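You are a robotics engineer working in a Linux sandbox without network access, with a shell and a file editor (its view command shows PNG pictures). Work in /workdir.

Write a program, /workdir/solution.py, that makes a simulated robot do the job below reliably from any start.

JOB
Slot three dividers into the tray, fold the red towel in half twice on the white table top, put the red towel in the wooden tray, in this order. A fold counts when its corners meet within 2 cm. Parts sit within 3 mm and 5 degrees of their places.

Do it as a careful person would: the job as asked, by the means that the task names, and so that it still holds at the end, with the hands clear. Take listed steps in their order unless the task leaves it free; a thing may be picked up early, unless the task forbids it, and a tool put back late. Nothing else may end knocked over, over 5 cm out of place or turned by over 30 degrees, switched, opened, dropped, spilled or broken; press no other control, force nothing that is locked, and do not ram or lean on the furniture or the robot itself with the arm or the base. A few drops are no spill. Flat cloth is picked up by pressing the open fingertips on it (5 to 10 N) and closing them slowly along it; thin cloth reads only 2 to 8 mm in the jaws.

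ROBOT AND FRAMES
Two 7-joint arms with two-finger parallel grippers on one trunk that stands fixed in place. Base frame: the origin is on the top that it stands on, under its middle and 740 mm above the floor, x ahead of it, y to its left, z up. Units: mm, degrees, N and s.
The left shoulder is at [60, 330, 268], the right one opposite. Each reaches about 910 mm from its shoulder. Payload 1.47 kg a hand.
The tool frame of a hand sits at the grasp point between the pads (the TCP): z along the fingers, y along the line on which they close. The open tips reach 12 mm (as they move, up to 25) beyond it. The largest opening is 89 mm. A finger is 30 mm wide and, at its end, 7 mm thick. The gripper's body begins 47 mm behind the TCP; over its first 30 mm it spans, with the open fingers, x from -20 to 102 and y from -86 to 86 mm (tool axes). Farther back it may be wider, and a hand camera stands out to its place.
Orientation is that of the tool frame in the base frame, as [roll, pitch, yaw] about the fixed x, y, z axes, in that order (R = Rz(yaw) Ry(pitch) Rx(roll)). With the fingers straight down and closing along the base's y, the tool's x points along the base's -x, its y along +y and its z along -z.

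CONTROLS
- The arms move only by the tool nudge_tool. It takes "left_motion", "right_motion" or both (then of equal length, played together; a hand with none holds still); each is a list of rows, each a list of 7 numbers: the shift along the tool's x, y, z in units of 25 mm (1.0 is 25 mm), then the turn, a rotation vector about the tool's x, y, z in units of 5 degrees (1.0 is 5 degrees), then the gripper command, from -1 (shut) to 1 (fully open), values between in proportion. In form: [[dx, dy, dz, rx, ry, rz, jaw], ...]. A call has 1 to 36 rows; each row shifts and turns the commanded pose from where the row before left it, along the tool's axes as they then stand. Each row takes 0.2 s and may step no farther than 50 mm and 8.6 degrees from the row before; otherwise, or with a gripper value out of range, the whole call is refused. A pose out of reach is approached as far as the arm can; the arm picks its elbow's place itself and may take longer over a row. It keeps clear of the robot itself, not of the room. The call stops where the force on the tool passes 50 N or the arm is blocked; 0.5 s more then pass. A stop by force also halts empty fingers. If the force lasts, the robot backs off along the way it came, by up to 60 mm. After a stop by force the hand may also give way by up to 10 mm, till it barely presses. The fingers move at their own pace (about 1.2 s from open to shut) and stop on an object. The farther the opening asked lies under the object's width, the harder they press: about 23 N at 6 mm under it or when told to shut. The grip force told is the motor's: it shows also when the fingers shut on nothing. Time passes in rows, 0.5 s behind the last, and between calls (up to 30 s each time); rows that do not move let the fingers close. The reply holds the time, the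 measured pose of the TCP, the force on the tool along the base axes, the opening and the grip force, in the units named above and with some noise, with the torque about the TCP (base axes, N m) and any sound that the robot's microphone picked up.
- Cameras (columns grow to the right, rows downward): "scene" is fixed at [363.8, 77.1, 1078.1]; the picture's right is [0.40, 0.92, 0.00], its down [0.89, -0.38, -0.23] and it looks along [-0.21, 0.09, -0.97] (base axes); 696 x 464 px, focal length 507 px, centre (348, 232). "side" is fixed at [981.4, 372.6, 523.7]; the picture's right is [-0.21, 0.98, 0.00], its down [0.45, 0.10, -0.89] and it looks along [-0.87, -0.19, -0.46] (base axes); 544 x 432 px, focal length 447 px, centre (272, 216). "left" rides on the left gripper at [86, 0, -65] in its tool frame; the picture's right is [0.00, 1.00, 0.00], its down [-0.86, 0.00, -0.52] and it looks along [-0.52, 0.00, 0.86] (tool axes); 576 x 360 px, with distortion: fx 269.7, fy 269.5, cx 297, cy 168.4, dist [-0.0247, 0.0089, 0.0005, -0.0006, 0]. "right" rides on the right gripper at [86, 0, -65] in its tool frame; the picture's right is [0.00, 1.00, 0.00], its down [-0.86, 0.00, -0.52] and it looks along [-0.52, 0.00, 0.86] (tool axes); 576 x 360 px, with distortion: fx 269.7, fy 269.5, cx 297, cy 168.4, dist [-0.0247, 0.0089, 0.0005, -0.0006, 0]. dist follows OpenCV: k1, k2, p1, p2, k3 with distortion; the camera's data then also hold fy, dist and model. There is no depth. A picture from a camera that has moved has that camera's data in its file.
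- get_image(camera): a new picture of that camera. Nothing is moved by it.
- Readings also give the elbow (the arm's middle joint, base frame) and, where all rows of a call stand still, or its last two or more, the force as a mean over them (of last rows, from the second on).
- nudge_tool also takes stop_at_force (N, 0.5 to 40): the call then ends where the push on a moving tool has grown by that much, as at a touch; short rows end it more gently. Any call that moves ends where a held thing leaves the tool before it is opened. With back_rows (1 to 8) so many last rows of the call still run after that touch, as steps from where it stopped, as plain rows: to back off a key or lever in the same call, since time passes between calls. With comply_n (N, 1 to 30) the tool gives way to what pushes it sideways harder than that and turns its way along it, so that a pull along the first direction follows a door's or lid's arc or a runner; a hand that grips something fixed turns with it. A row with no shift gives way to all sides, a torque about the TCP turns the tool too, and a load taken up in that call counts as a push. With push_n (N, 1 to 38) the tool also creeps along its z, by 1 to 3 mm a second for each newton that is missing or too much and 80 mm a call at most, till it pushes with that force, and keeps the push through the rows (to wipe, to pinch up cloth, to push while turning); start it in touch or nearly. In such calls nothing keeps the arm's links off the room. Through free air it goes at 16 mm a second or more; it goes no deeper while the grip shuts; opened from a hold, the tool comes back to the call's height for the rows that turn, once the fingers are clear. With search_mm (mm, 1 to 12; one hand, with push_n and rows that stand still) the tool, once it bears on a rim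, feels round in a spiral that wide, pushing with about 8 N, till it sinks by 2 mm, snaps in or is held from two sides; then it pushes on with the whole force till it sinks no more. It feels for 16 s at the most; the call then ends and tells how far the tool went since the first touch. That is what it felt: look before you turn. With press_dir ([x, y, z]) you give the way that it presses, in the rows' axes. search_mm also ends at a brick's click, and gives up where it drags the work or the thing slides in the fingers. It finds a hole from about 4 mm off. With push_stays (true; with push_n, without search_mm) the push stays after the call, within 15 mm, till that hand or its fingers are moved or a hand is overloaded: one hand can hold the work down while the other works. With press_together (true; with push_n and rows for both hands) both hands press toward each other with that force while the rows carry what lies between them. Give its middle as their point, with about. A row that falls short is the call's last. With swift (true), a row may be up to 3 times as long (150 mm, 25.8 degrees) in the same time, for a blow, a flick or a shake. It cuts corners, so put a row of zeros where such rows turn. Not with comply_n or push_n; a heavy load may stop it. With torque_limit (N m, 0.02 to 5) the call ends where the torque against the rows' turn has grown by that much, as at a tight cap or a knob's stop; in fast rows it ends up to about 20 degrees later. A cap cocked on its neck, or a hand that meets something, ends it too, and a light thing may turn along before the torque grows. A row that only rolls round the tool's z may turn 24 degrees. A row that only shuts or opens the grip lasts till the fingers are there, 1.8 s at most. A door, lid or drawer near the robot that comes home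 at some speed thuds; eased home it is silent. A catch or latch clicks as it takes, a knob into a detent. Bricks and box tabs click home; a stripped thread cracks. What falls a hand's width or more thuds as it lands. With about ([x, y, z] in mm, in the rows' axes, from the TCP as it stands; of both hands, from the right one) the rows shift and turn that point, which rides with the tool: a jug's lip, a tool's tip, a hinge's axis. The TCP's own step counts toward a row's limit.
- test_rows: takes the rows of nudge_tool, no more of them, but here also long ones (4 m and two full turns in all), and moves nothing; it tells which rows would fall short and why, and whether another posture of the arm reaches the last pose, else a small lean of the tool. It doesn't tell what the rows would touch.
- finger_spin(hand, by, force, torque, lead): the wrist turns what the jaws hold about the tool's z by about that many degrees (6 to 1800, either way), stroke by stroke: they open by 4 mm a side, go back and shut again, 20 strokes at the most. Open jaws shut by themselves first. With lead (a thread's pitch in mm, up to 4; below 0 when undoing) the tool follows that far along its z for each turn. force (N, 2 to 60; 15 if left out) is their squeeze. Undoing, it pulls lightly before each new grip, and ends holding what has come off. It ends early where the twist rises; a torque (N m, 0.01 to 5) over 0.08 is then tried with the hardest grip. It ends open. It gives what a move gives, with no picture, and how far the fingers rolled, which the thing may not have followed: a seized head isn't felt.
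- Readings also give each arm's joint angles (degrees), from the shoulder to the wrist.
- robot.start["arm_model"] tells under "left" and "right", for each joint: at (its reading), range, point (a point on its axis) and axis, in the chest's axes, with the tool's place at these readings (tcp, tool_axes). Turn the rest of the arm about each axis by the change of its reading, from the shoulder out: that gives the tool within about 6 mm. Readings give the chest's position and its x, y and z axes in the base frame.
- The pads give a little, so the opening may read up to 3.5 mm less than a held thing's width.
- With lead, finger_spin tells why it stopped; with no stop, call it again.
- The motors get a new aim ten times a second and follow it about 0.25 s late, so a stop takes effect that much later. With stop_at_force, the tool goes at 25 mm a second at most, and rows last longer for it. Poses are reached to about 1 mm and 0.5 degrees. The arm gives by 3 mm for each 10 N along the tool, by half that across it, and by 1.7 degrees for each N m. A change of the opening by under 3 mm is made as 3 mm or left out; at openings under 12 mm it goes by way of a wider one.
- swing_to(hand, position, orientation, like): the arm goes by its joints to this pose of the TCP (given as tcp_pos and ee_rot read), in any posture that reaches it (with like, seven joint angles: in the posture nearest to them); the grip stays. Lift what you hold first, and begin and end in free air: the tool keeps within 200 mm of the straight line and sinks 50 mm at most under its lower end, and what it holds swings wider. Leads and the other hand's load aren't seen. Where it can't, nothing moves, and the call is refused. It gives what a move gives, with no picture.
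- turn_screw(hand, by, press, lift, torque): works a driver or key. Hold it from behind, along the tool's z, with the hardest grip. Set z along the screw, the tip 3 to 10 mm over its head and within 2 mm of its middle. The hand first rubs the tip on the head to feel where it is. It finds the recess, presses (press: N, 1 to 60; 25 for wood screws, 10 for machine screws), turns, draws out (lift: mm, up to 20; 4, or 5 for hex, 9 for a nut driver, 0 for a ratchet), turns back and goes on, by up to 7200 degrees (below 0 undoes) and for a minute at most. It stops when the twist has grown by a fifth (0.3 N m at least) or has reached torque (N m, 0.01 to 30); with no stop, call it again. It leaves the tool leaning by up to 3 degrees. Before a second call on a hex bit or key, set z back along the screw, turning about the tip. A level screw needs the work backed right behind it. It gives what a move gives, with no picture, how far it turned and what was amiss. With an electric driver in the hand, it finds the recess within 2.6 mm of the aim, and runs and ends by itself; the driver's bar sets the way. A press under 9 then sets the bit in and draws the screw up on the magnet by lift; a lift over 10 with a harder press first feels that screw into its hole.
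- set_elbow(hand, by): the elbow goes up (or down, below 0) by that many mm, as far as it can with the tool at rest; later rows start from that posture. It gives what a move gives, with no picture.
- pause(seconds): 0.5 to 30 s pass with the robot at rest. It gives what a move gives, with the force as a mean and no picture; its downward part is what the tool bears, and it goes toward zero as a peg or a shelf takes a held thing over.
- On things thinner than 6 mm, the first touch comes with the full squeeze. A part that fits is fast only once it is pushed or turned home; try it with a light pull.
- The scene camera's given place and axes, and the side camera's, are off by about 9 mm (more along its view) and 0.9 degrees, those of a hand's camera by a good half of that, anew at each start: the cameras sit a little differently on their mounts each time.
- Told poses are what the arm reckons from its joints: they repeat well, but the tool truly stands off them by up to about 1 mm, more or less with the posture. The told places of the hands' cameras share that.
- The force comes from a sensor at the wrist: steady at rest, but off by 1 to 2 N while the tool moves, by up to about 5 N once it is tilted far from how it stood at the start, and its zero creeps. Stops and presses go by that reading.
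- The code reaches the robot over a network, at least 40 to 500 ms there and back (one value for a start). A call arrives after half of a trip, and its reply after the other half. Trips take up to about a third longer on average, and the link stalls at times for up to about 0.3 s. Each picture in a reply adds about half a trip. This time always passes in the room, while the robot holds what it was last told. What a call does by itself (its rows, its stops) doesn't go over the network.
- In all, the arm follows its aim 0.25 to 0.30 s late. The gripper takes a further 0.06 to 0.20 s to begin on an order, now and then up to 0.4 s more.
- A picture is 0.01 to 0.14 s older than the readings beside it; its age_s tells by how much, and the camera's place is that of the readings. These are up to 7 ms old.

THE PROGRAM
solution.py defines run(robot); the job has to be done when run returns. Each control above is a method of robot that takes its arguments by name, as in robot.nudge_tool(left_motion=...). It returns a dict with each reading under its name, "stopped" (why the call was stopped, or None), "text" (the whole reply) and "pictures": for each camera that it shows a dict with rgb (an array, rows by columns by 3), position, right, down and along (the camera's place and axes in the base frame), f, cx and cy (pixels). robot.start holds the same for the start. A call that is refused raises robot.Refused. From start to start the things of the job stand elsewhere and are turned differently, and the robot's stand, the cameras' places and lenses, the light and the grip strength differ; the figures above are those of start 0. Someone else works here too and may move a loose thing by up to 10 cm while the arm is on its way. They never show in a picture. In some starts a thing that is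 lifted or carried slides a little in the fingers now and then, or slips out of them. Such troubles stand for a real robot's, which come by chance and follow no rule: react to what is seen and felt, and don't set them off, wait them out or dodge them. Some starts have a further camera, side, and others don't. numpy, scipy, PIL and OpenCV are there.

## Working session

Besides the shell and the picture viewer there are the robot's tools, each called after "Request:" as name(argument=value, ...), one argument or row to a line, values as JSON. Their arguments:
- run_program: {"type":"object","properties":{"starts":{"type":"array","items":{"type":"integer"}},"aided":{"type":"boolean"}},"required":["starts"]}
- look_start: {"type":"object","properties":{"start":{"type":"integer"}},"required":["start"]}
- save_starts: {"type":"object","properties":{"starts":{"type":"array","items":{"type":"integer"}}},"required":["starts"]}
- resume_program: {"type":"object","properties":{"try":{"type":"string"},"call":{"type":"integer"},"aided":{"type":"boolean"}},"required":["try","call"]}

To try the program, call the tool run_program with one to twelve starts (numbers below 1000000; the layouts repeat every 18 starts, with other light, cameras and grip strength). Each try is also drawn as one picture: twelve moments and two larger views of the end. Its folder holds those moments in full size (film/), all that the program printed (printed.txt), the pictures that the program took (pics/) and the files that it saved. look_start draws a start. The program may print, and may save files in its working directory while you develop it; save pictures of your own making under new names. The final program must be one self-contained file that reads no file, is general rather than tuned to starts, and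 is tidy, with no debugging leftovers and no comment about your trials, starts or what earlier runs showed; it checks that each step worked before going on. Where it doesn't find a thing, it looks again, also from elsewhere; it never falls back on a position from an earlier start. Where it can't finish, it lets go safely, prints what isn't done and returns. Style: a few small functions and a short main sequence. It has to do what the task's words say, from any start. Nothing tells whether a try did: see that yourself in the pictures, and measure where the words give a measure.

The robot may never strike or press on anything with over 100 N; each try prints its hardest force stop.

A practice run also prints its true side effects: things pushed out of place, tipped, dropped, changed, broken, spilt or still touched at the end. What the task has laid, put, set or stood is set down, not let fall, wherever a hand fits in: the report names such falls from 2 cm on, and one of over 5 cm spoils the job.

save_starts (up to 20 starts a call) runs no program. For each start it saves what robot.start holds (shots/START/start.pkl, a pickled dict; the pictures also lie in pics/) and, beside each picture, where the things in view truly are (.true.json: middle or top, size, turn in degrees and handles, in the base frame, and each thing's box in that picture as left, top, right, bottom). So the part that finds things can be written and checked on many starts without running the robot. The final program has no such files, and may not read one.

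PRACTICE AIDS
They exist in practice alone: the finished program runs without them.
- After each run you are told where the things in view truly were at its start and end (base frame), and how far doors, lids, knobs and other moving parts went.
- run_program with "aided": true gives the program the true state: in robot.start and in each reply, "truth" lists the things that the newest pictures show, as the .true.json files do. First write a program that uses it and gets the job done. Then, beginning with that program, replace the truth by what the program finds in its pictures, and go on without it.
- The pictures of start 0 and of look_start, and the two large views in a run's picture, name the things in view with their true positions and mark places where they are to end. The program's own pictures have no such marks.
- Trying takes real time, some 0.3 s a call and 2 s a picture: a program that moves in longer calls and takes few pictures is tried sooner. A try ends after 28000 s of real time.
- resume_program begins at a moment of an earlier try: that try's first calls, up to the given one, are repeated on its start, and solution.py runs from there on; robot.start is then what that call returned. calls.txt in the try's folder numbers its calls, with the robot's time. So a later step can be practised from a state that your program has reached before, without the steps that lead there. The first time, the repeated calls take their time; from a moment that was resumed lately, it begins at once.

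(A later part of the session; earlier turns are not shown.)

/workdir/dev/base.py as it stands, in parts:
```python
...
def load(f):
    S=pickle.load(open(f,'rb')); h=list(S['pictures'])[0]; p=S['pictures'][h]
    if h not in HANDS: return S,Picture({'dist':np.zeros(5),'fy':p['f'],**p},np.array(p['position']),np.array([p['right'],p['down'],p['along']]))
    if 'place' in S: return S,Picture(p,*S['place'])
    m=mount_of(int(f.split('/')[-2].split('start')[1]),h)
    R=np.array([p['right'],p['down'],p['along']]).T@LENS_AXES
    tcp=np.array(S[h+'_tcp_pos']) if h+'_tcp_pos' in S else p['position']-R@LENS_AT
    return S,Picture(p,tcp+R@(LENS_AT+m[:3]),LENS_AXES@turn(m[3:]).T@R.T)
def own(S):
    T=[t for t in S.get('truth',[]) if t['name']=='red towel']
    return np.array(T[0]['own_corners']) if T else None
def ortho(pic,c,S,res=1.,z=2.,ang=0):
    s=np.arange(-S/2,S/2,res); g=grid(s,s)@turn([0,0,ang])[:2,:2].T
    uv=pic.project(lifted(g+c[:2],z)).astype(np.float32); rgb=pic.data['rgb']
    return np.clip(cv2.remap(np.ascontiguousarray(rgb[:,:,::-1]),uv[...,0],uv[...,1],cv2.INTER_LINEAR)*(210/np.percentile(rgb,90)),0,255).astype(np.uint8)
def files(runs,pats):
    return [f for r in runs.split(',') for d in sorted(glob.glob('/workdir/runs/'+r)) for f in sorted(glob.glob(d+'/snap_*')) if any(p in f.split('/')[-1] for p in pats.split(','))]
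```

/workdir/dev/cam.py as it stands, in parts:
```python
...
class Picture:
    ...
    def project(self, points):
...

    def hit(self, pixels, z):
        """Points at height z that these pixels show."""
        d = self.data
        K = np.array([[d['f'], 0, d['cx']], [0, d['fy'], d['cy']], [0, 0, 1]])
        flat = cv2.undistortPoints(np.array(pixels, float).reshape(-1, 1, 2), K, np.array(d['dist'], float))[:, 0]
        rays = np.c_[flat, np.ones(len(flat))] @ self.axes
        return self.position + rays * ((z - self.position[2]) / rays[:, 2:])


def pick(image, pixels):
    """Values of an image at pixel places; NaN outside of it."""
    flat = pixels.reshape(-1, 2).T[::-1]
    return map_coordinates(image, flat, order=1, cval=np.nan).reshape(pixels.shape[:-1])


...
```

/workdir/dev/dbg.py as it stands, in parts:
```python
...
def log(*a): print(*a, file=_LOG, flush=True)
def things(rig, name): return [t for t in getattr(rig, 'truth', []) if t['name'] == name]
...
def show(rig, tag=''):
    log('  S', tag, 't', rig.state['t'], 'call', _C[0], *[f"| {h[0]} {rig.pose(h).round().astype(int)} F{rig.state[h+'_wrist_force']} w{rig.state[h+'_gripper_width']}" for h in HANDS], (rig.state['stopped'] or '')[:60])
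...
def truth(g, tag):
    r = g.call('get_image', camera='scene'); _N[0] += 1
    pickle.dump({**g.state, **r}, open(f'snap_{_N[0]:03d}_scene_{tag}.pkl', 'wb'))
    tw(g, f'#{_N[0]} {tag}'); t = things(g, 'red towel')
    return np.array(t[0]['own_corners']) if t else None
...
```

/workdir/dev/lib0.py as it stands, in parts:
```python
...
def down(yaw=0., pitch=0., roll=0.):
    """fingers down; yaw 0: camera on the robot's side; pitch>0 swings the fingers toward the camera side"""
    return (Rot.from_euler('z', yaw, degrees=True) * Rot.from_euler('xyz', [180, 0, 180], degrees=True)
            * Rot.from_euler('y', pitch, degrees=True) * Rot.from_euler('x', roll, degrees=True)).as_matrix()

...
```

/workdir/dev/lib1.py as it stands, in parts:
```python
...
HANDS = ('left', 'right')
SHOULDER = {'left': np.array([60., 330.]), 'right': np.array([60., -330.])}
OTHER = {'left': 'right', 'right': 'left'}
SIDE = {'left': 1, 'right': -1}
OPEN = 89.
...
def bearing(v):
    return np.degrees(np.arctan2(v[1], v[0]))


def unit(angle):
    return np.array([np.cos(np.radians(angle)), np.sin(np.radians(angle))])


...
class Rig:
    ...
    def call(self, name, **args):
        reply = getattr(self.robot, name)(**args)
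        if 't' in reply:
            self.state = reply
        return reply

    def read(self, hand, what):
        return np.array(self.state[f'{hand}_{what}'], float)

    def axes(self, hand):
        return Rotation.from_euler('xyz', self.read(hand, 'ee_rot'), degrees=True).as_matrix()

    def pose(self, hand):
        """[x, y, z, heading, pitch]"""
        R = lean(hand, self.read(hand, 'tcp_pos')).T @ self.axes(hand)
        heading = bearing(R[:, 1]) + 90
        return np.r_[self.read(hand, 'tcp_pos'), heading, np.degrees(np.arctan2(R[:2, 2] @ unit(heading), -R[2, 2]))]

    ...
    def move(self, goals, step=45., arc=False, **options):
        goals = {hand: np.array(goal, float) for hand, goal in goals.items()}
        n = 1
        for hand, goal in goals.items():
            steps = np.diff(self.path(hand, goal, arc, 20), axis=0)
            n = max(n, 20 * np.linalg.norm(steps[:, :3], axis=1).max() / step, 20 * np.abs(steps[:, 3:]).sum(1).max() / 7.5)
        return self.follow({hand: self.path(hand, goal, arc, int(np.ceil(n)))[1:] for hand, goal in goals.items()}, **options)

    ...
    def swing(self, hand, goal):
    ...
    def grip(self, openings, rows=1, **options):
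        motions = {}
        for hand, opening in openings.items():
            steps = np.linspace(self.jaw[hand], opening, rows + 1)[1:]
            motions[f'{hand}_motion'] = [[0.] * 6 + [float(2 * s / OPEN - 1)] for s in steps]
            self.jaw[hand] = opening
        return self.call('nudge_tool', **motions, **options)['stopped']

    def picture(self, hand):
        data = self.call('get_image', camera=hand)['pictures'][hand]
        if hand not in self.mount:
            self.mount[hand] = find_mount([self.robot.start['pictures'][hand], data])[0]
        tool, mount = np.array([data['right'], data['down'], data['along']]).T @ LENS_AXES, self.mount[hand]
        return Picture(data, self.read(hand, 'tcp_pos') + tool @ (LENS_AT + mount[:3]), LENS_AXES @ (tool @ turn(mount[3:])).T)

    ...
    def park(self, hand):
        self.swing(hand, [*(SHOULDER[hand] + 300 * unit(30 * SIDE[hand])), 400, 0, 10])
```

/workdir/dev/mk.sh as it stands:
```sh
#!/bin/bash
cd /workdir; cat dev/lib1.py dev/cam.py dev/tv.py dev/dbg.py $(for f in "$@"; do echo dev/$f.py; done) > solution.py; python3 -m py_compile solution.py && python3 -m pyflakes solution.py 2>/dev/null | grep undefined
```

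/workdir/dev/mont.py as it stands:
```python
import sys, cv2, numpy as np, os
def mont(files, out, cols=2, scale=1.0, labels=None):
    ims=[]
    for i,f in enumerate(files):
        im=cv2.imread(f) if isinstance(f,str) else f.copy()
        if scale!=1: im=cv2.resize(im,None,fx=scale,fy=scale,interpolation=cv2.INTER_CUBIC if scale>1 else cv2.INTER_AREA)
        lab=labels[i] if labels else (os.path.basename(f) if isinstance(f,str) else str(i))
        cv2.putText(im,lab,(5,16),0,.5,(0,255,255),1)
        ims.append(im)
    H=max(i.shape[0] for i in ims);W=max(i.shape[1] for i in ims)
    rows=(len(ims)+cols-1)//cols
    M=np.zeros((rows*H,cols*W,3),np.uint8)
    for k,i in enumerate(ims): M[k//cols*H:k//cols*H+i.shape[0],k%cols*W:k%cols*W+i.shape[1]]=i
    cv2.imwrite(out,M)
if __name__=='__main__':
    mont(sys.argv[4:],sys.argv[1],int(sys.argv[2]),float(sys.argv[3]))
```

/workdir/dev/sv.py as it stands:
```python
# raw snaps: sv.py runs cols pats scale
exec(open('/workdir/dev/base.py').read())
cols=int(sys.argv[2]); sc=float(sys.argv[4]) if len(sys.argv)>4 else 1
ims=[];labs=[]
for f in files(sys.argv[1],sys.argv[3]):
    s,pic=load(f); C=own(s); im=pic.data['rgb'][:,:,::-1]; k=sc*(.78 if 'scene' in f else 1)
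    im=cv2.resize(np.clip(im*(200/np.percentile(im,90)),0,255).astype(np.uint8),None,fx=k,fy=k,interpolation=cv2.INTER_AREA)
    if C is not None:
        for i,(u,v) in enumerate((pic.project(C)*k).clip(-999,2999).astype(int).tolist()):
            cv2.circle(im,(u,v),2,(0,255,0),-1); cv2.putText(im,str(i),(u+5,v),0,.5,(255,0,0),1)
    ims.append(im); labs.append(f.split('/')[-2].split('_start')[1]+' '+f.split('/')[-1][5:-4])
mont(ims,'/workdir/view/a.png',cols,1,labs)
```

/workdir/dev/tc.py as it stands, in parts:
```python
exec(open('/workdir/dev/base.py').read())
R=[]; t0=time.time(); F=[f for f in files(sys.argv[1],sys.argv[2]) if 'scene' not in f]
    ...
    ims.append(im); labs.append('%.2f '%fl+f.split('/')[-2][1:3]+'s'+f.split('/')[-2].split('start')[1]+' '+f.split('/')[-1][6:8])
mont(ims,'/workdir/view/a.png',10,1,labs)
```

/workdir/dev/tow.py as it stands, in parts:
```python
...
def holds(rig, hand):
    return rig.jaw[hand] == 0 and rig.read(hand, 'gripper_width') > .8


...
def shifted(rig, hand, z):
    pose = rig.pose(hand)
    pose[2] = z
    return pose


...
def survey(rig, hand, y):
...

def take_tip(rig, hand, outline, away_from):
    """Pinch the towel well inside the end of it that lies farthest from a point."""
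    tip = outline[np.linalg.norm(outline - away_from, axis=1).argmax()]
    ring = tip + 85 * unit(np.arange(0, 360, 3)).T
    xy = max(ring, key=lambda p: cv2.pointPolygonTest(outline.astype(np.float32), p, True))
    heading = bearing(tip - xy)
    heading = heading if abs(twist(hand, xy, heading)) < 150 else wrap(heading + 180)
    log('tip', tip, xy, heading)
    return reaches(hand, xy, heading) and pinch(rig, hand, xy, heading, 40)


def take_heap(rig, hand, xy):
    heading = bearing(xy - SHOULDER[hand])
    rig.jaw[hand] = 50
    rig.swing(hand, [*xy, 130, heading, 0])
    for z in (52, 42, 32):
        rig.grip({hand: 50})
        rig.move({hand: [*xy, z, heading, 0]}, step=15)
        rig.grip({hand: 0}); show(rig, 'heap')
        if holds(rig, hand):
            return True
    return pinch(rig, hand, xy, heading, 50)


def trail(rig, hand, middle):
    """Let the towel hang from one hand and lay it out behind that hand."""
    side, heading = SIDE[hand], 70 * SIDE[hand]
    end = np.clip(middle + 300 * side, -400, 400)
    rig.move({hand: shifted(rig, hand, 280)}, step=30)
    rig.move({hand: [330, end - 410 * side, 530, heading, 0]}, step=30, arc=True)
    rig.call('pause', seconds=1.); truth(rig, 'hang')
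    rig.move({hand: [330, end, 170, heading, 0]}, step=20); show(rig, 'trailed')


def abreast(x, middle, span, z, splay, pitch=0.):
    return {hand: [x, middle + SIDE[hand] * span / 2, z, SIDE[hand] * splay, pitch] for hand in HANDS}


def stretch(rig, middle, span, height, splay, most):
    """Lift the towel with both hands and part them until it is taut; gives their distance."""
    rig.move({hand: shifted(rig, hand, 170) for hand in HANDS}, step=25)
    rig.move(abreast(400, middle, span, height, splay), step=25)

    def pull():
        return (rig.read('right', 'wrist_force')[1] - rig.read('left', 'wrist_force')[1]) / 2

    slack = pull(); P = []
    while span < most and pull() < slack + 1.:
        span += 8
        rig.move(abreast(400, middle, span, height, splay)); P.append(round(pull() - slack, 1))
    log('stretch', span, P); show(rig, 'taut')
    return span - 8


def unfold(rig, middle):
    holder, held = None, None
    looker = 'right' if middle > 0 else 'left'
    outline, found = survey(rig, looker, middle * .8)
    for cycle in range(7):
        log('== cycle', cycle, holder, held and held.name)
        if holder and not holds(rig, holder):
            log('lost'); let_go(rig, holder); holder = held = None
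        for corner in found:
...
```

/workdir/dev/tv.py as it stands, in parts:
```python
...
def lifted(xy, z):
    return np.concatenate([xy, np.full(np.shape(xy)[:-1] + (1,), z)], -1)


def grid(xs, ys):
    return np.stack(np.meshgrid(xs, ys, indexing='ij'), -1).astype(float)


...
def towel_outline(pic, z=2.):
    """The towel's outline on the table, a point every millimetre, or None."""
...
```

```bash
cd /workdir/dev; cat > ov2.py <<'E'
# first n matching snaps of each run, one run per row: ov2.py runs n pats size res [skip]
exec(open('/workdir/dev/base.py').read())
n=int(sys.argv[2]); S=int(sys.argv[4]); res=float(sys.argv[5]); skip=int(sys.argv[6]) if len(sys.argv)>6 else 0
ims=[];labs=[]
for d in [d for r in sys.argv[1].split(',') for d in sorted(glob.glob('/workdir/runs/'+r))]:
    F=files(d.split('/')[-1],sys.argv[3]); F=F[skip:][:n]
    for f in F:
        s,pic=load(f); C=own(s); o=towel_outline(pic)
        c=(o.min(0)+o.max(0))/2 if o is not None else np.array([300,0.])
        im=ortho(pic,c,S,res); k=im.shape[0]//6; im0=im
        if C is not None:
            for i,q in enumerate(pic.hit(pic.project(C),2)):
                u,v=((q[:2]-c+S/2)/res).astype(int)[::-1].tolist()
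                cv2.circle(im,(u,v),2,(0,255,0),-1); cv2.putText(im,str(i),(u+5,v),0,.5,(255,0,0),1)
        ims.append(im[k:-k]); labs.append(f.split('/')[-2].split('_start')[1]+' '+f.split('/')[-1][6:10]+' @%d,%d'%(c[0],c[1]))
    for _ in range(n-len(F)): ims.append(np.zeros_like(ims[-1])); labs.append('')
mont(ims,'/workdir/view/a.png',n,1,labs)
E
python3 ov2.py '025_*' 7 unfold 560 2.4
```

```text
(no output)
```

View /workdir/view/a.png

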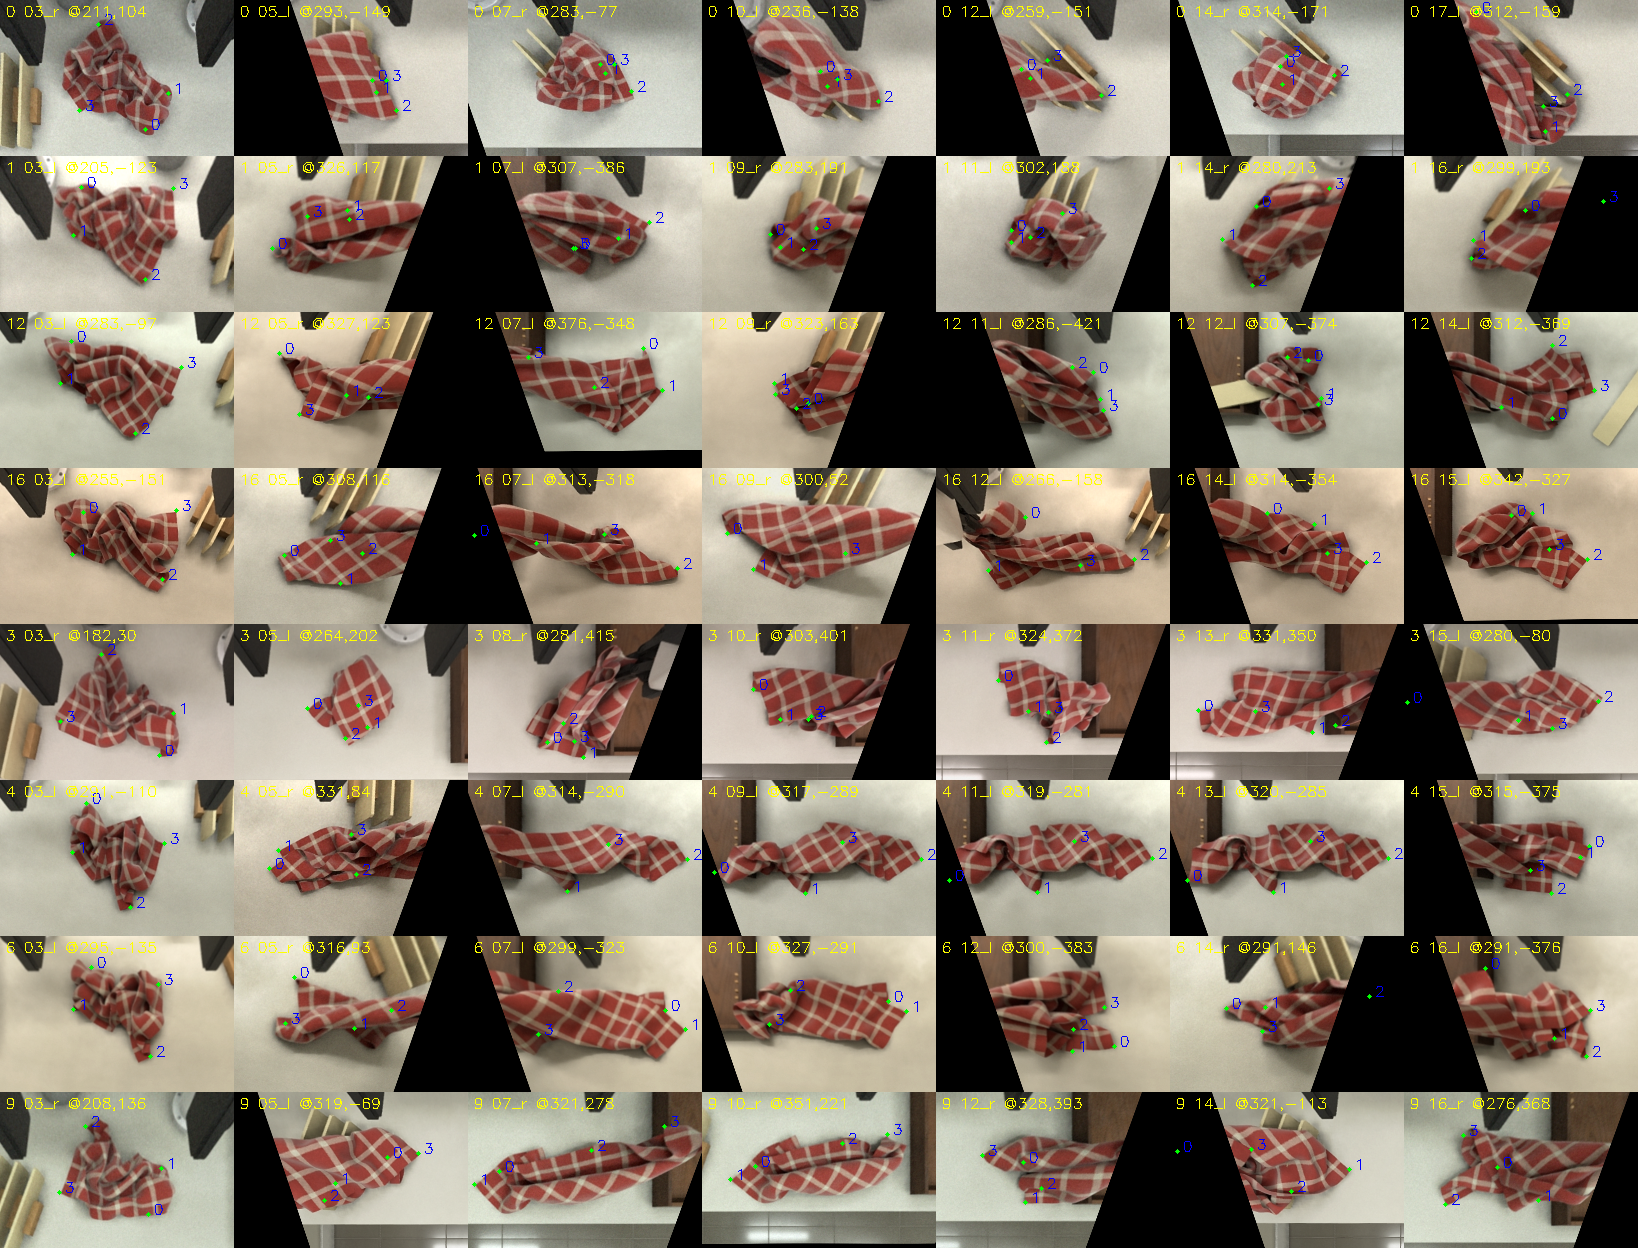

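```bash
cd /workdir/dev; cat > x6.py <<'E'
def hang(rig, hand, xy):
    heading = bearing(xy - SHOULDER[hand])
    rig.move({hand: [*xy, 690, heading, 20]}, step=30)

@guarded
def run(robot):
    rig = Rig(robot); rig.truth = robot.start['truth']
    middle = 140 * np.sign([t for t in things(rig, 'wooden tray') if 'centre' in t][0]['centre'][1])
    for hand in sorted(HANDS, key=lambda h: -SIDE[h] * rig.pose(h)[1]):
        rig.park(hand); rig.picture(hand, 'park')
    near, far = HANDS if middle > 0 else HANDS[::-1]
    outline, found = survey(rig, far, middle * .8); rig.park(far)
    holder, helper = near, far
    take_heap(rig, holder, outline.mean(0))
    xy = np.array([330, middle * .6])
    rig.move({holder: shifted(rig, holder, 250)}, step=30)
    hang(rig, holder, xy); show(rig, 'hung'); log(rig.state[holder + '_joint angles'], rig.state[holder + '_elbow'])
    for i in range(3):
        truth(rig, 'hang'); rig.call('pause', seconds=.7)
    for b in (60, 90, 120):
        b *= -SIDE[helper]
        rig.swing(helper, [*(xy - 170 * unit(b)), 340, b + 180, -60]); rig.picture(helper, 'side')
        show(rig, 'view'); log(rig.state[helper + '_joint angles'], rig.state[helper + '_elbow'])
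    for b in (90, 60):
        b *= -SIDE[helper]
        rig.move({helper: [*(xy - 120 * unit(b)), 200, b + 180, -90]}); rig.picture(helper, 'side')
        show(rig, 'view'); log(rig.state[helper + '_joint angles'], rig.state[helper + '_elbow'])
E
./mk.sh tow x6
```

```text
(no output)
```

Request:
run_program(
  starts=[0,1,4,9],
  aided=true,
)

```text
start 0: the program ran to its end; ended at 69 s after 35 calls; force stops 0; side effects: lt towel is still touched; picture: runs/026_start0/film.png
truly, at the start (base frame, mm): tray divider middle [280.0, -180.0, 30.0], turned 178.0 degrees; tray divider middle [281.0, -140.0, 30.0], turned 178.0 degrees; tray divider middle [282.0, -100.0, 30.0], turned 178.0 degrees; red towel middle [234.0, 113.0, 22.0], its own corners [[336.0, 174.0, 1.0], [249.0, 229.0, 1.0], [83.0, 60.0, 1.0], [291.0, 15.0, 1.0]], 28% lying open; white table top top [100.0, 200.0, 0.0], turned 90.0 degrees; wooden tray top [274.0, 550.0, 6.0], turned 90.0 degrees; wooden tray middle [222.0, 550.0, 20.0], turned 90.0 degrees; slotted block middle [281.0, -140.0, 11.0], turned 178.0 degrees
truly, at the end (base frame, mm): tray divider middle [280.0, -180.0, 30.0], turned 178.0 degrees; tray divider middle [281.0, -140.0, 30.0], turned 178.0 degrees; tray divider middle [282.0, -100.0, 30.0], turned 178.0 degrees; red towel middle [355.0, 55.0, 571.0], its own corners [[378.0, 34.0, 407.0], [302.0, 92.0, 413.0], [382.0, 11.0, 495.0], [405.0, 6.0, 511.0]], 12% lying open; white table top top [100.0, 200.0, 0.0], turned 90.0 degrees; wooden tray top [274.0, 550.0, 6.0], turned 90.0 degrees; slotted block middle [281.0, -140.0, 11.0], turned 178.0 degrees

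start 1: the program ran to its end; ended at 56 s after 35 calls; force stops 0; side effects: lt towel is still touched; picture: runs/026_start1/film.png
truly, at the start (base frame, mm): tray divider middle [252.0, 208.0, 30.0], turned -15.0 degrees; tray divider middle [242.0, 169.0, 30.0], turned -15.0 degrees; tray divider middle [232.0, 130.0, 30.0], turned -15.0 degrees; red towel middle [175.0, -136.0, 20.0], its own corners [[95.0, -208.0, 1.0], [210.0, -229.0, 1.0], [315.0, -55.0, 1.0], [97.0, 13.0, 1.0]], 31% lying open; white table top top [300.0, -200.0, 0.0], turned -90.0 degrees; wooden tray top [126.0, -550.0, 6.0], turned -90.0 degrees; slotted block middle [242.0, 169.0, 11.0], turned -15.0 degrees; wooden tray middle [178.0, -550.0, 20.0], turned -90.0 degrees
truly, at the end (base frame, mm): tray divider middle [252.0, 208.0, 30.0], turned -15.0 degrees; tray divider middle [242.0, 169.0, 30.0], turned -15.0 degrees; tray divider middle [232.0, 130.0, 30.0], turned -15.0 degrees; red towel middle [342.0, -70.0, 490.0], its own corners [[311.0, -80.0, 299.0], [364.0, -96.0, 404.0], [349.0, -118.0, 482.0], [353.0, -18.0, 351.0]], 12% lying open; white table top top [300.0, -200.0, 0.0], turned -90.0 degrees; wooden tray top [126.0, -550.0, 6.0], turned -90.0 degrees; slotted block middle [242.0, 169.0, 11.0], turned -15.0 degrees

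start 4: the program ran to its end; ended at 62 s after 35 calls; force stops 0; side effects: lt towel is still touched; picture: runs/026_start4/film.png
truly, at the start (base frame, mm): tray divider middle [161.0, 178.0, 30.0], turned -3.0 degrees; tray divider middle [159.0, 138.0, 30.0], turned -3.0 degrees; tray divider middle [157.0, 98.0, 30.0], turned -3.0 degrees; red towel middle [282.0, -118.0, 19.0], its own corners [[170.0, -180.0, 14.0], [279.0, -217.0, 1.0], [411.0, -76.0, 1.0], [257.0, 4.0, 1.0]], 23% lying open; white table top top [300.0, -200.0, 0.0], turned -90.0 degrees; wooden tray top [126.0, -550.0, 6.0], turned -90.0 degrees; wooden tray middle [178.0, -550.0, 20.0], turned -90.0 degrees; slotted block middle [159.0, 138.0, 11.0], turned -3.0 degrees
truly, at the end (base frame, mm): tray divider middle [161.0, 178.0, 30.0], turned -3.0 degrees; tray divider middle [159.0, 138.0, 30.0], turned -3.0 degrees; tray divider middle [157.0, 98.0, 30.0], turned -3.0 degrees; red towel middle [344.0, -64.0, 491.0], its own corners [[293.0, -121.0, 282.0], [315.0, -86.0, 423.0], [425.0, -79.0, 537.0], [403.0, -54.0, 395.0]], 14% lying open; white table top top [300.0, -200.0, 0.0], turned -90.0 degrees; wooden tray top [126.0, -550.0, 6.0], turned -90.0 degrees; slotted block middle [159.0, 138.0, 11.0], turned -3.0 degrees

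start 9: the program ran to its end; ended at 71 s after 35 calls; force stops 0; side effects: lt towel is still touched; picture: runs/026_start9/film.png
truly, at the start (base frame, mm): tray divider middle [294.0, -148.0, 30.0], turned 160.0 degrees; tray divider middle [308.0, -110.0, 30.0], turned 160.0 degrees; tray divider middle [322.0, -72.0, 30.0], turned 160.0 degrees; red towel middle [235.0, 147.0, 19.0], its own corners [[316.0, 213.0, 1.0], [206.0, 245.0, 1.0], [103.0, 62.0, 1.0], [262.0, 0.0, 1.0]], 27% lying open; white table top top [100.0, 200.0, 0.0], turned 90.0 degrees; wooden tray top [274.0, 550.0, 6.0], turned 90.0 degrees; wooden tray middle [222.0, 550.0, 20.0], turned 90.0 degrees; slotted block middle [308.0, -110.0, 11.0], turned 160.0 degrees
truly, at the end (base frame, mm): tray divider middle [294.0, -148.0, 30.0], turned 160.0 degrees; tray divider middle [308.0, -110.0, 30.0], turned 160.0 degrees; tray divider middle [322.0, -72.0, 30.0], turned 160.0 degrees; red towel middle [354.0, 72.0, 558.0], its own corners [[364.0, 135.0, 429.0], [280.0, 66.0, 474.0], [310.0, 39.0, 521.0], [441.0, 66.0, 423.0]], 13% lying open; white table top top [100.0, 200.0, 0.0], turned 90.0 degrees; wooden tray top [274.0, 550.0, 6.0], turned 90.0 degrees; slotted block middle [308.0, -110.0, 11.0], turned 160.0 degrees
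```

```bash
cd /workdir/dev; for s in 0 1; do tail -n +5 ../runs/026_start$s/log.txt | sed -E 's/F\[[^]]*\]//g' | cut -c1-150; done; python3 sv.py '026_*' 5 side 0.55
```

```text
  S heap t 36.8 call 16 | l [219 101  52 -55   0]  w2.4 | r [ 320 -479  400    0   10]  w88.8 
  S hung t 43.7 call 18 | l [330  84 689 -42  20]  w2.4 | r [ 320 -479  400    0   10]  w88.8 
[48.3, -32.8, -2.4, 89.5, -3.9, 74.6, 2.6] [-14.8, 417.0, 543.2]
  T #4 hang t 43.7 call 19 ([[378, 37, 407], [299, 92, 414], [381, 10, 496], [405, 7, 511]], 0.12, 705.0)
  T #5 hang t 45.6 call 21 ([[378, 34, 407], [302, 91, 413], [382, 12, 495], [405, 7, 511]], 0.12, 705.0)
  T #6 hang t 47.5 call 23 ([[379, 34, 407], [301, 92, 413], [382, 11, 495], [405, 6, 511]], 0.12, 705.0)
  T #7 side t 56.0 call 27 ([[379, 34, 407], [302, 91, 413], [382, 11, 495], [405, 6, 511]], 0.12, 705.0)
  S view t 56.0 call 27 | l [330  84 690 -42  20]  w2.4 | r [245 -63 339 240 -60]  w88.8 
[53.3, -78.6, 2.1, 177.6, 17.0, 22.0, 162.8] [-107.1, -550.8, 377.0]
  T #8 side t 59.0 call 29 ([[379, 33, 407], [302, 91, 413], [382, 11, 495], [405, 6, 511]], 0.12, 705.0)
  S view t 59.0 call 29 | l [330  84 690 -42  20]  w2.4 | r [330 -87 340 270 -60]  w88.8 
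[11.1, -40.0, 0.0, 150.5, 64.2, 70.6, 77.0] [-85.0, -359.0, 526.0]
  T #9 side t 61.2 call 31 ([[379, 34, 408], [302, 92, 413], [382, 11, 495], [405, 6, 511]], 0.12, 705.0)
  S view t 61.2 call 31 | l [330  84 690 -42  20]  w2.4 | r [416 -63 340 -60 -60]  w88.8 
[9.7, 0.8, -0.3, 112.4, 54.3, 94.8, 59.6] [115.9, -321.1, 559.9]
  T #10 side t 64.2 call 33 ([[379, 34, 407], [302, 92, 413], [382, 11, 495], [405, 6, 511]], 0.12, 705.0)
  S view t 64.2 call 33 | l [330  84 690 -42  20]  w2.4 | r [328 -36 200 -90 -90]  w88.8 
[11.2, -1.0, -0.1, 159.5, 100.4, 85.9, 21.2] [107.0, -321.1, 562.1]
  T #11 side t 68.4 call 35 ([[379, 34, 407], [302, 91, 413], [382, 11, 495], [405, 6, 511]], 0.12, 705.0)
  S view t 68.4 call 35 | l [330  84 690 -42  20]  w2.4 | r [271 -20 200 240 -90]  w88.8 
[95.0, -44.5, -69.5, 179.3, 154.7, 54.4, -29.1] [125.9, -517.0, 490.0]
  S heap t 28.6 call 16 | l [320 480 400   0  10]  w88.9 | r [ 174 -107   52   63    0]  w1.1 
  S hung t 35.1 call 18 | l [320 480 400   0  10]  w88.9 | r [331 -82 689  42  20]  w0.8 
[51.6, -32.6, -3.8, 89.4, -6.1, 74.6, 4.1] [-8.0, -421.1, 543.0]
  T #4 hang t 35.1 call 19 ([[321, -81, 299], [370, -93, 405], [355, -116, 482], [355, -14, 353]], 0.12, 664.0)
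  T #5 hang t 36.5 call 21 ([[305, -78, 300], [360, -98, 404], [344, -119, 482], [354, -20, 351]], 0.12, 664.0)
  T #6 hang t 37.9 call 23 ([[309, -82, 300], [364, -94, 404], [353, -115, 482], [348, -18, 351]], 0.12, 664.0)
  T #7 side t 44.8 call 27 ([[311, -80, 299], [364, -95, 404], [349, -118, 482], [353, -18, 351]], 0.12, 664.0)
  S view t 44.8 call 27 | l [245  63 340 120 -60]  w88.9 | r [331 -82 689  42  20]  w1.1 
[53.5, -78.4, 1.7, 177.4, 16.9, 21.9, 162.5] [-106.1, 551.0, 379.0]
  T #8 side t 47.5 call 29 ([[311, -80, 299], [364, -95, 404], [350, -118, 482], [353, -17, 351]], 0.12, 664.0)
  S view t 47.5 call 29 | l [330  86 340  90 -60]  w88.9 | r [331 -82 689  42  20]  w1.1 
[11.1, -39.6, 0.0, 150.2, 64.1, 70.9, 77.0] [-84.0, 358.0, 526.9]
  T #9 side t 49.4 call 31 ([[311, -81, 299], [365, -96, 404], [350, -118, 482], [353, -18, 351]], 0.12, 664.0)
  S view t 49.4 call 31 | l [415  63 340  60 -60]  w88.9 | r [331 -82 689  42  20]  w0.8 
[10.3, 0.5, -0.9, 112.7, 54.4, 94.7, 59.6] [114.0, 321.0, 561.1]
  T #10 side t 51.8 call 33 ([[311, -80, 299], [364, -95, 404], [350, -118, 482], [353, -18, 351]], 0.12, 664.0)
  S view t 51.8 call 33 | l [330  36 200  90 -90]  w88.9 | r [331 -82 689  42  20]  w0.8 
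[11.8, -0.6, -0.7, 159.1, 100.2, 85.9, 21.1] [108.9, 321.1, 562.1]
  T #11 side t 55.5 call 35 ([[311, -80, 299], [364, -96, 404], [349, -118, 482], [353, -18, 351]], 0.12, 664.0)
  S view t 55.5 call 35 | l [270  20 200 120 -90]  w88.9 | r [331 -82 689  42  20]  w0.8 
[93.9, -43.9, -67.6, 179.6, 155.2, 54.4, -28.1] [121.2, 515.0, 492.8]
```

View /workdir/view/a.png

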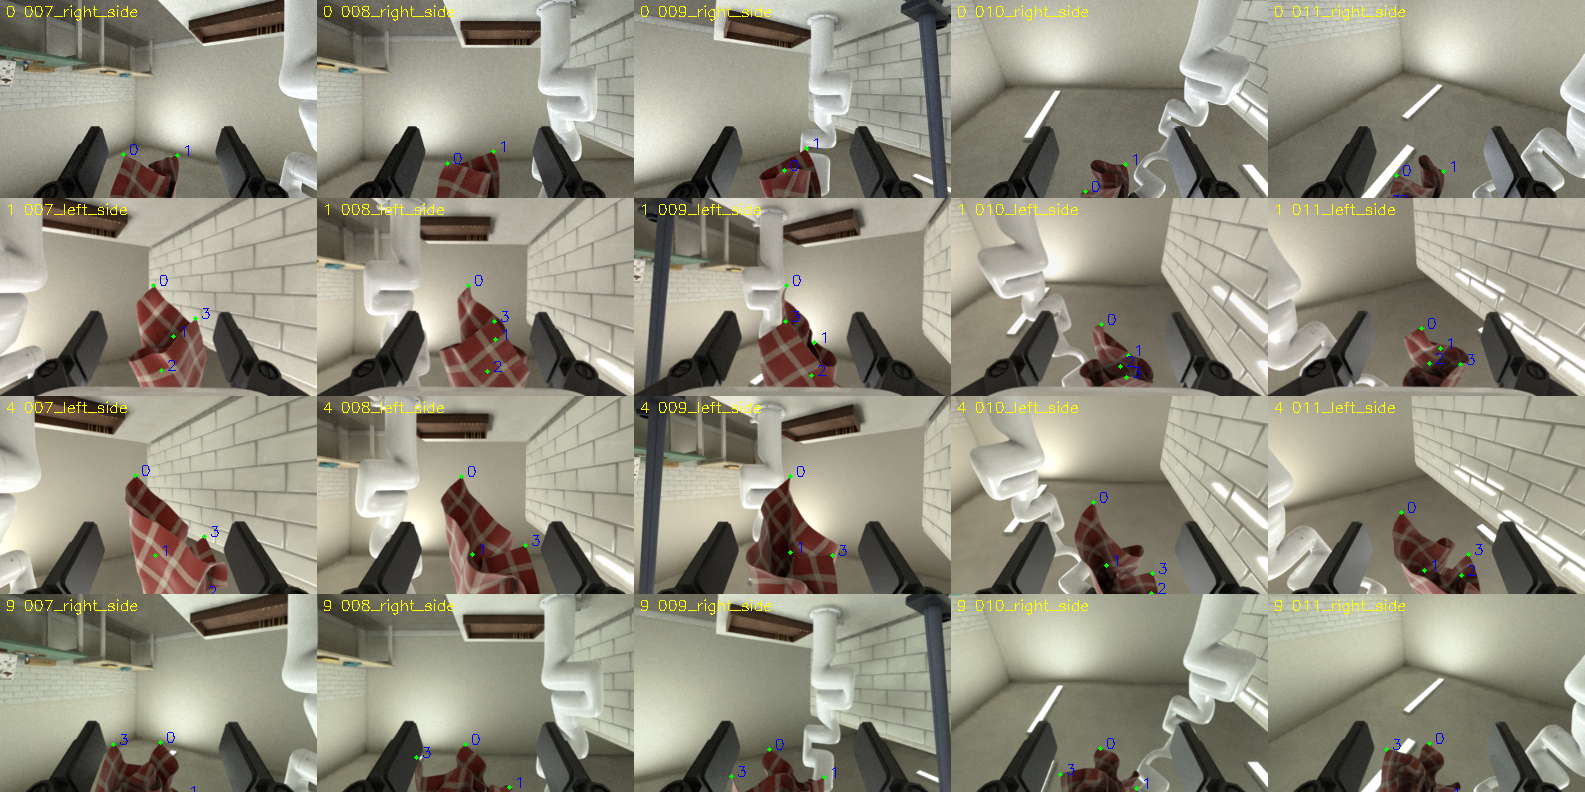

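```bash
cd /workdir/dev; cat >> tv.py <<'E'


def red_mask(pic):
    _, red, yellow = pic.colour
    mask = cv2.morphologyEx(np.uint8(red - yellow * .8 > .45), cv2.MORPH_OPEN, np.ones((2, 2)))
    return cv2.morphologyEx(mask, cv2.MORPH_CLOSE, cv2.getStructuringElement(cv2.MORPH_ELLIPSE, (13, 13)))


def lowest_tip(pics, axis):
    """The lowest point of a towel that hangs about an upright axis, and how wide it looks in each picture; or None."""
    masks = [cv2.dilate(red_mask(pic), np.ones((5, 5))).astype(np.float32) for pic in pics]
    s = np.arange(-135, 136, 3.)
    xy = (axis + grid(s, s)).reshape(-1, 2)

    def section(z):
        points = lifted(xy, z)
        for pic, mask in zip(pics, masks):
            points = points[pick(mask, pic.project(points)) > .5]
        return points

    for z in np.arange(110, 540, 3.):
        low, above = section(z), section(z + 24)
        if len(low):
            tip = np.median(low, axis=0)
            above = above[np.linalg.norm(above - tip, axis=1) < 55]
            if len(above) > 4:
                return (tip + above.mean(0)) / 2, [np.ptp(above @ pic.axes[0]) for pic in pics]
E
python3 - <<'E'
s=open('/workdir/dev/tow.py').read()
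a=s.index('def take_tip('); b=s.index('def take_heap('); s=s[:a]+s[b:]
a=s.index('def trail('); b=s.index('def abreast('); s=s[:a]+s[b:]
s=s[:s.index('def unfold(')]
s=s.replace("rig.read(hand, 'gripper_width') > .8","rig.read(hand, 'gripper_width') > .45")
s=s.replace("    rig.move({hand: shifted(rig, hand, 170) for hand in HANDS}, step=25)\n","").replace("abreast(400,","abreast(350,")
s+='''def hang(rig, hand, axis, twisted=0.):
    rig.move({hand: [*axis, 690, bearing(axis - SHOULDER[hand]) + twisted, 20]}, step=30)


def take_lowest(rig, hand, axis):
    """Take the lowest tip of the hanging towel between the pads; gives its height, or None."""
    headings = SIDE[hand] * np.array([95, 72, 50])

    def views(height):
        pics = []
        for heading in headings:
            rig.swing(hand, [*(axis + 170 * unit(heading)), height, heading, -60])
            pics.append(rig.picture(hand, 'side'))
        return pics

    rig.grip({hand: OPEN})
    height = 310
    for twisted in (75, -60, None):
        found = lowest_tip(views(height), axis)
        log('lowest', found)
        if found is None:
            height = 760 - height
            continue
        tip, widths = found
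        height = max(250, tip[2] + 60)
        if min(widths) < 38 or twisted is None:
            break
        hang(rig, OTHER[hand], axis, twisted * SIDE[hand]); rig.call('pause', seconds=2.)
    if found is None:
        return None
    heading = headings[np.argmin(widths)]
    rig.move({hand: [*(tip[:2] + 110 * unit(heading)), tip[2], heading, -90]})
    rig.move({hand: [*(tip[:2] + 5 * unit(heading)), tip[2], heading, -90]}, step=25); rig.picture(hand, 'air')
    rig.grip({hand: 0}); rig.picture(hand, 'air'); show(rig, 'air')
    return tip[2]


def unfold(rig, middle):
    near, far = HANDS if middle > 0 else HANDS[::-1]
    outline, found = survey(rig, far, middle * .8); rig.park(far)
    holder, axis = near, np.array([330, middle * .5])
    take_heap(rig, holder, outline.mean(0))
    rig.move({holder: shifted(rig, holder, 250)}, step=30)
    for cycle in range(4):
        helper = OTHER[holder]
        hang(rig, holder, axis)
        height = take_lowest(rig, helper, axis)
        if height is None:
            return
        length = 690 - height
        log('length', length)
        rig.move({helper: shifted(rig, helper, height + 40)}, step=20)
        if length > 480:
            break
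        rig.move(abreast(340, axis[1], length - 20, 450, 85), step=30); rig.picture(helper, 'held')
        rig.move({holder: [340, axis[1] + SIDE[holder] * .35 * length, 450 - .3 * length, 85 * SIDE[holder], 0],
                  helper: [340, axis[1] - SIDE[holder] * .35 * length, 450 + .3 * length, 85 * SIDE[helper], 0]}, step=30)
        rig.grip({holder: OPEN}); rig.park(holder)
        holder = helper
    span = stretch(rig, middle, length - 50, 400, 85, 540)
    for hand in HANDS: rig.picture(hand, 'held')
    rig.move(abreast(470, middle, span, 320, 85), step=15); rig.call('pause', seconds=1.5)
    rig.move(abreast(270, middle, span, 130, 85), step=15)
    rig.move(abreast(270, middle, span, 130, 85), step=15)
    for hand in HANDS: rig.picture(hand, 'laid')
    truth(rig, 'laid')
'''
open('/workdir/dev/tow.py','w').write(s)
E
cat > x7.py <<'E'
@guarded
def run(robot):
    rig = Rig(robot); rig.truth = robot.start['truth']
    middle = 140 * np.sign([t for t in things(rig, 'wooden tray') if 'centre' in t][0]['centre'][1])
    for hand in sorted(HANDS, key=lambda h: -SIDE[h] * rig.pose(h)[1]):
        rig.park(hand); rig.picture(hand, 'park')
    unfold(rig, middle)
E
python3 - <<'E'
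exec(open('/workdir/dev/base.py').read())
for st,m in ((0,1),(1,-1),(4,-1),(9,1)):
    L=[load(f) for f in files(f'026_start{st}','side')[:3]]; t=time.time()
    C=own(L[0][0]); print(lowest_tip([p for s,p in L],np.array([330,84*m])),C[C[:,2].argsort()[:2]].tolist(),round(time.time()-t,1))
E
./mk.sh tow x7
```

```text
(array([349.9,  18.3, 410. ]), [np.float64(62.14771649949691), np.float64(65.98142337633351), np.float64(57.18954398206921)]) [[379.0, 34.0, 407.0], [302.0, 91.0, 413.0]] 0.1
(array([332.4, -61.6, 344. ]), [np.float64(89.42852220950311), np.float64(59.903278277048855), np.float64(33.931991749327835)]) [[311.0, -80.0, 299.0], [353.0, -18.0, 351.0]] 0.1
(array([ 290.6, -102.1,  302. ]), [np.float64(50.65843113498988), np.float64(42.02238418450315), np.float64(37.23583920118324)]) [[293.0, -121.0, 281.0], [402.0, -54.0, 395.0]] 0.1
(array([358.4,  -2.1, 416. ]), [np.float64(36.69242341241983), np.float64(50.87691125452744), np.float64(51.705980821164985)]) [[441.0, 67.0, 423.0], [364.0, 135.0, 428.0]] 0.1
```

```bash
cd /workdir/dev; python3 - <<'E'
exec(open('/workdir/dev/base.py').read())
ims=[];labs=[]
for st,m in ((0,1),(1,-1),(4,-1),(9,1)):
    for f in files(f'026_start{st}','side')[:3]:
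        s,p=load(f); _,r,y=p.colour; v=r-.8*y
        im=cv2.applyColorMap(np.uint8(np.clip(v,0,1)*255),cv2.COLORMAP_JET)
        ims.append(im[40:340,130:480]); labs.append(str(st))
mont(ims,'/workdir/view/a.png',6,.75,labs)
E
```

```text
(no output)
```

View /workdir/view/a.png

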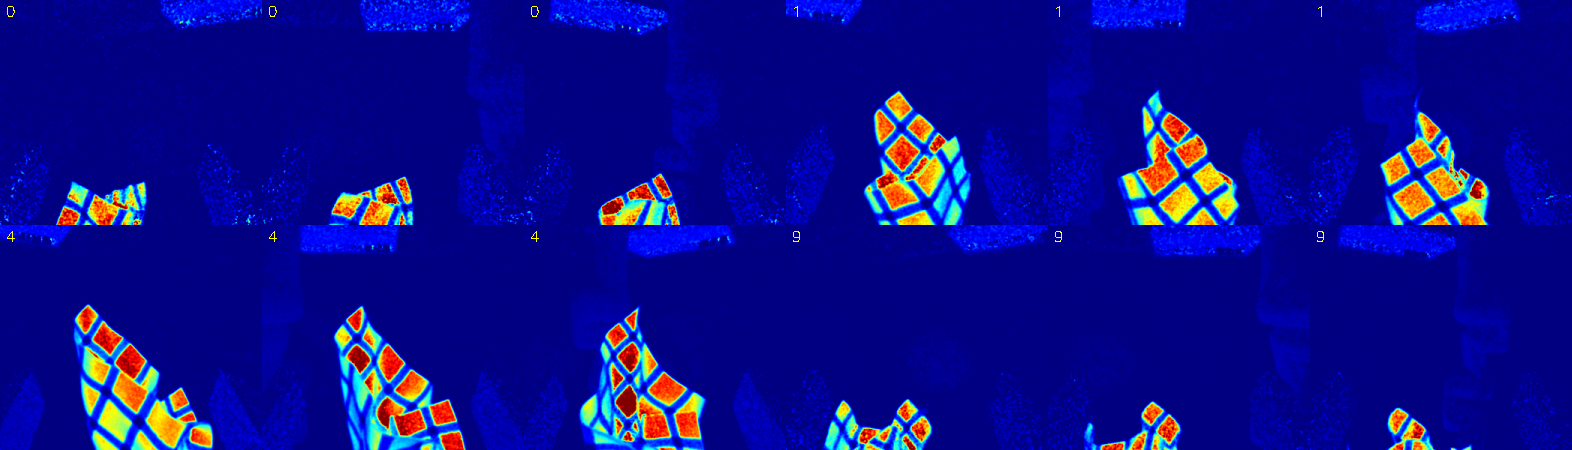

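```bash
cd /workdir/dev; python3 - <<'E'
s=open('cam.py').read()
a=s.index('    def hit('); b=s.index('def pick(')
s=s[:a]+'''    def rays(self, pixels):
        d = self.data
        K = np.array([[d['f'], 0, d['cx']], [0, d['fy'], d['cy']], [0, 0, 1]])
        flat = cv2.undistortPoints(np.array(pixels, float).reshape(-1, 1, 2), K, np.array(d['dist'], float))[:, 0]
        rays = np.c_[flat, np.ones(len(flat))] @ self.axes
        return rays / np.linalg.norm(rays, axis=1, keepdims=True)

    def hit(self, pixels, z):
        """Points at height z that these pixels show."""
        rays = self.rays(pixels)
        return self.position + rays * ((z - self.position[2]) / rays[:, 2:])


def meeting(origins, rays):
    """The point nearest to some rays, and its mean distance from them."""
    across = [np.eye(3) - np.outer(ray, ray) for ray in rays]
    point = np.linalg.solve(sum(across), sum(A @ origin for A, origin in zip(across, origins)))
    return point, np.mean([np.linalg.norm(A @ (point - origin)) for A, origin in zip(across, origins)])


'''+s[b:]
open('cam.py','w').write(s)
s=open('tv.py').read()
s=s[:s.index('def red_mask(')]+'''def red_mask(pic):
    """The largest red patch of a picture, with its pale stripes filled in."""
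    _, red, yellow = pic.colour
    red = red - yellow * .8
    mask = np.uint8((red > .3) & (cv2.dilate(cv2.medianBlur(red, 3), np.ones((9, 9))) > .45) & (cv2.medianBlur(red, 3) > .22))
    mask = cv2.morphologyEx(mask, cv2.MORPH_CLOSE, cv2.getStructuringElement(cv2.MORPH_ELLIPSE, (17, 17)))
    _, labels, stats, _ = cv2.connectedComponentsWithStats(mask)
    sizes = np.r_[400, stats[1:, cv2.CC_STAT_AREA]]
    return (labels == sizes.argmax()) & (mask > 0)


def hanging_tips(pic):
    """Rays to the lowest points of the towel, lowest first, in a picture that is upside down."""
    mask = red_mask(pic)
    rows = gaussian_filter1d(np.where(mask.any(0), mask.argmax(0), 360.), .7) + 1e-6 * np.arange(mask.shape[1])
    columns = np.flatnonzero((rows == minimum_filter1d(rows, 25)) & mask.any(0))
    pixels = sorted(((u, mask[:, u].argmax()) for u in columns), key=lambda pixel: pixel[1])[:4]
    return pic.rays(pixels) if pixels else []


def lowest_tip(pics, axis):
    """The lowest tip of a towel that hangs about an upright axis, and how wide it looks in each picture; or None."""
    points = [meeting([pic.position for pic in pics], rays) for rays in product(*map(hanging_tips, pics))]
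    points = [(tip[2] + 5 * miss, tip) for tip, miss in points if miss < 12 and np.linalg.norm(tip[:2] - axis) < 140]
    if not points:
        return None
    tip = min(points, key=lambda point: point[0])[1]
    across = np.arange(-45, 46.)[:, None]
    return tip, [np.nansum(pick(np.float32(red_mask(pic)), pic.project(tip + [0, 0, 25] + across * pic.axes[0]))) for pic in pics]
'''
open('tv.py','w').write(s)
s=open('tow.py').read()
a=s.index('def take_lowest('); b=s.index('def unfold(')
s=s[:a]+'''def take_lowest(rig, hand, axis):
    """Take the lowest tip of the hanging towel between the pads; gives its height, or None."""
    def view(heading, height):
        rig.swing(hand, [*(axis + 170 * unit(heading)), height, heading, -60])
        return rig.picture(hand, 'side')

    rig.grip({hand: OPEN})
    headings = SIDE[hand] * np.array([95, 72, 50])
    pic = view(headings[1], 360)
    rays = hanging_tips(pic)
    if not len(rays):
        return None
    height = pic.position[2] + rays[0, 2] / np.linalg.norm(rays[0, :2]) * np.linalg.norm(axis - pic.position[:2])
    for twisted in (75, None):
        found = lowest_tip([view(heading, np.clip(height + 75, 260, 500)) for heading in headings], axis)
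        log('lowest', found)
        if found and min(found[1]) < 33 or twisted is None:
            break
        hang(rig, OTHER[hand], axis, twisted * SIDE[hand]); rig.call('pause', seconds=3.)
    if found is None:
        return None
    tip, heading = found[0], headings[np.argmin(found[1])]
    rig.move({hand: [*(tip[:2] + 110 * unit(heading)), tip[2] + 10, heading, -90]})
    rig.move({hand: [*(tip[:2] + 5 * unit(heading)), tip[2] + 10, heading, -90]}, step=25); rig.picture(hand, 'air')
    rig.grip({hand: 0}); rig.picture(hand, 'air'); show(rig, 'air')
    return tip[2]


'''+s[b:]
open('tow.py','w').write(s)
E
python3 - <<'E'
exec(open('/workdir/dev/base.py').read())
for st,m in ((0,1),(1,-1),(4,-1),(9,1)):
    L=[load(f) for f in files(f'026_start{st}','side')[:3]]; t=time.time()
    C=own(L[0][0]); r=lowest_tip([p for s,p in L],np.array([330,84*m])); print(r and (r[0],np.array(r[1])),C[C[:,2].argsort()[:2]].tolist(),round(time.time()-t,1))
E
./mk.sh tow x7
```

```text
(array([304.8,  92. , 414.2]), array([45.2, 56. , 60.3], dtype=float32)) [[379.0, 34.0, 407.0], [302.0, 91.0, 413.0]] 0.0
None [[311.0, -80.0, 299.0], [353.0, -18.0, 351.0]] 0.0
(array([ 291.6, -115. ,  285.2]), array([39.8, 39.2, 29.2], dtype=float32)) [[293.0, -121.0, 281.0], [402.0, -54.0, 395.0]] 0.0
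(array([363.9, 134. , 429.7]), array([38.8, 49.7, 51. ], dtype=float32)) [[441.0, 67.0, 423.0], [364.0, 135.0, 428.0]] 0.0
```

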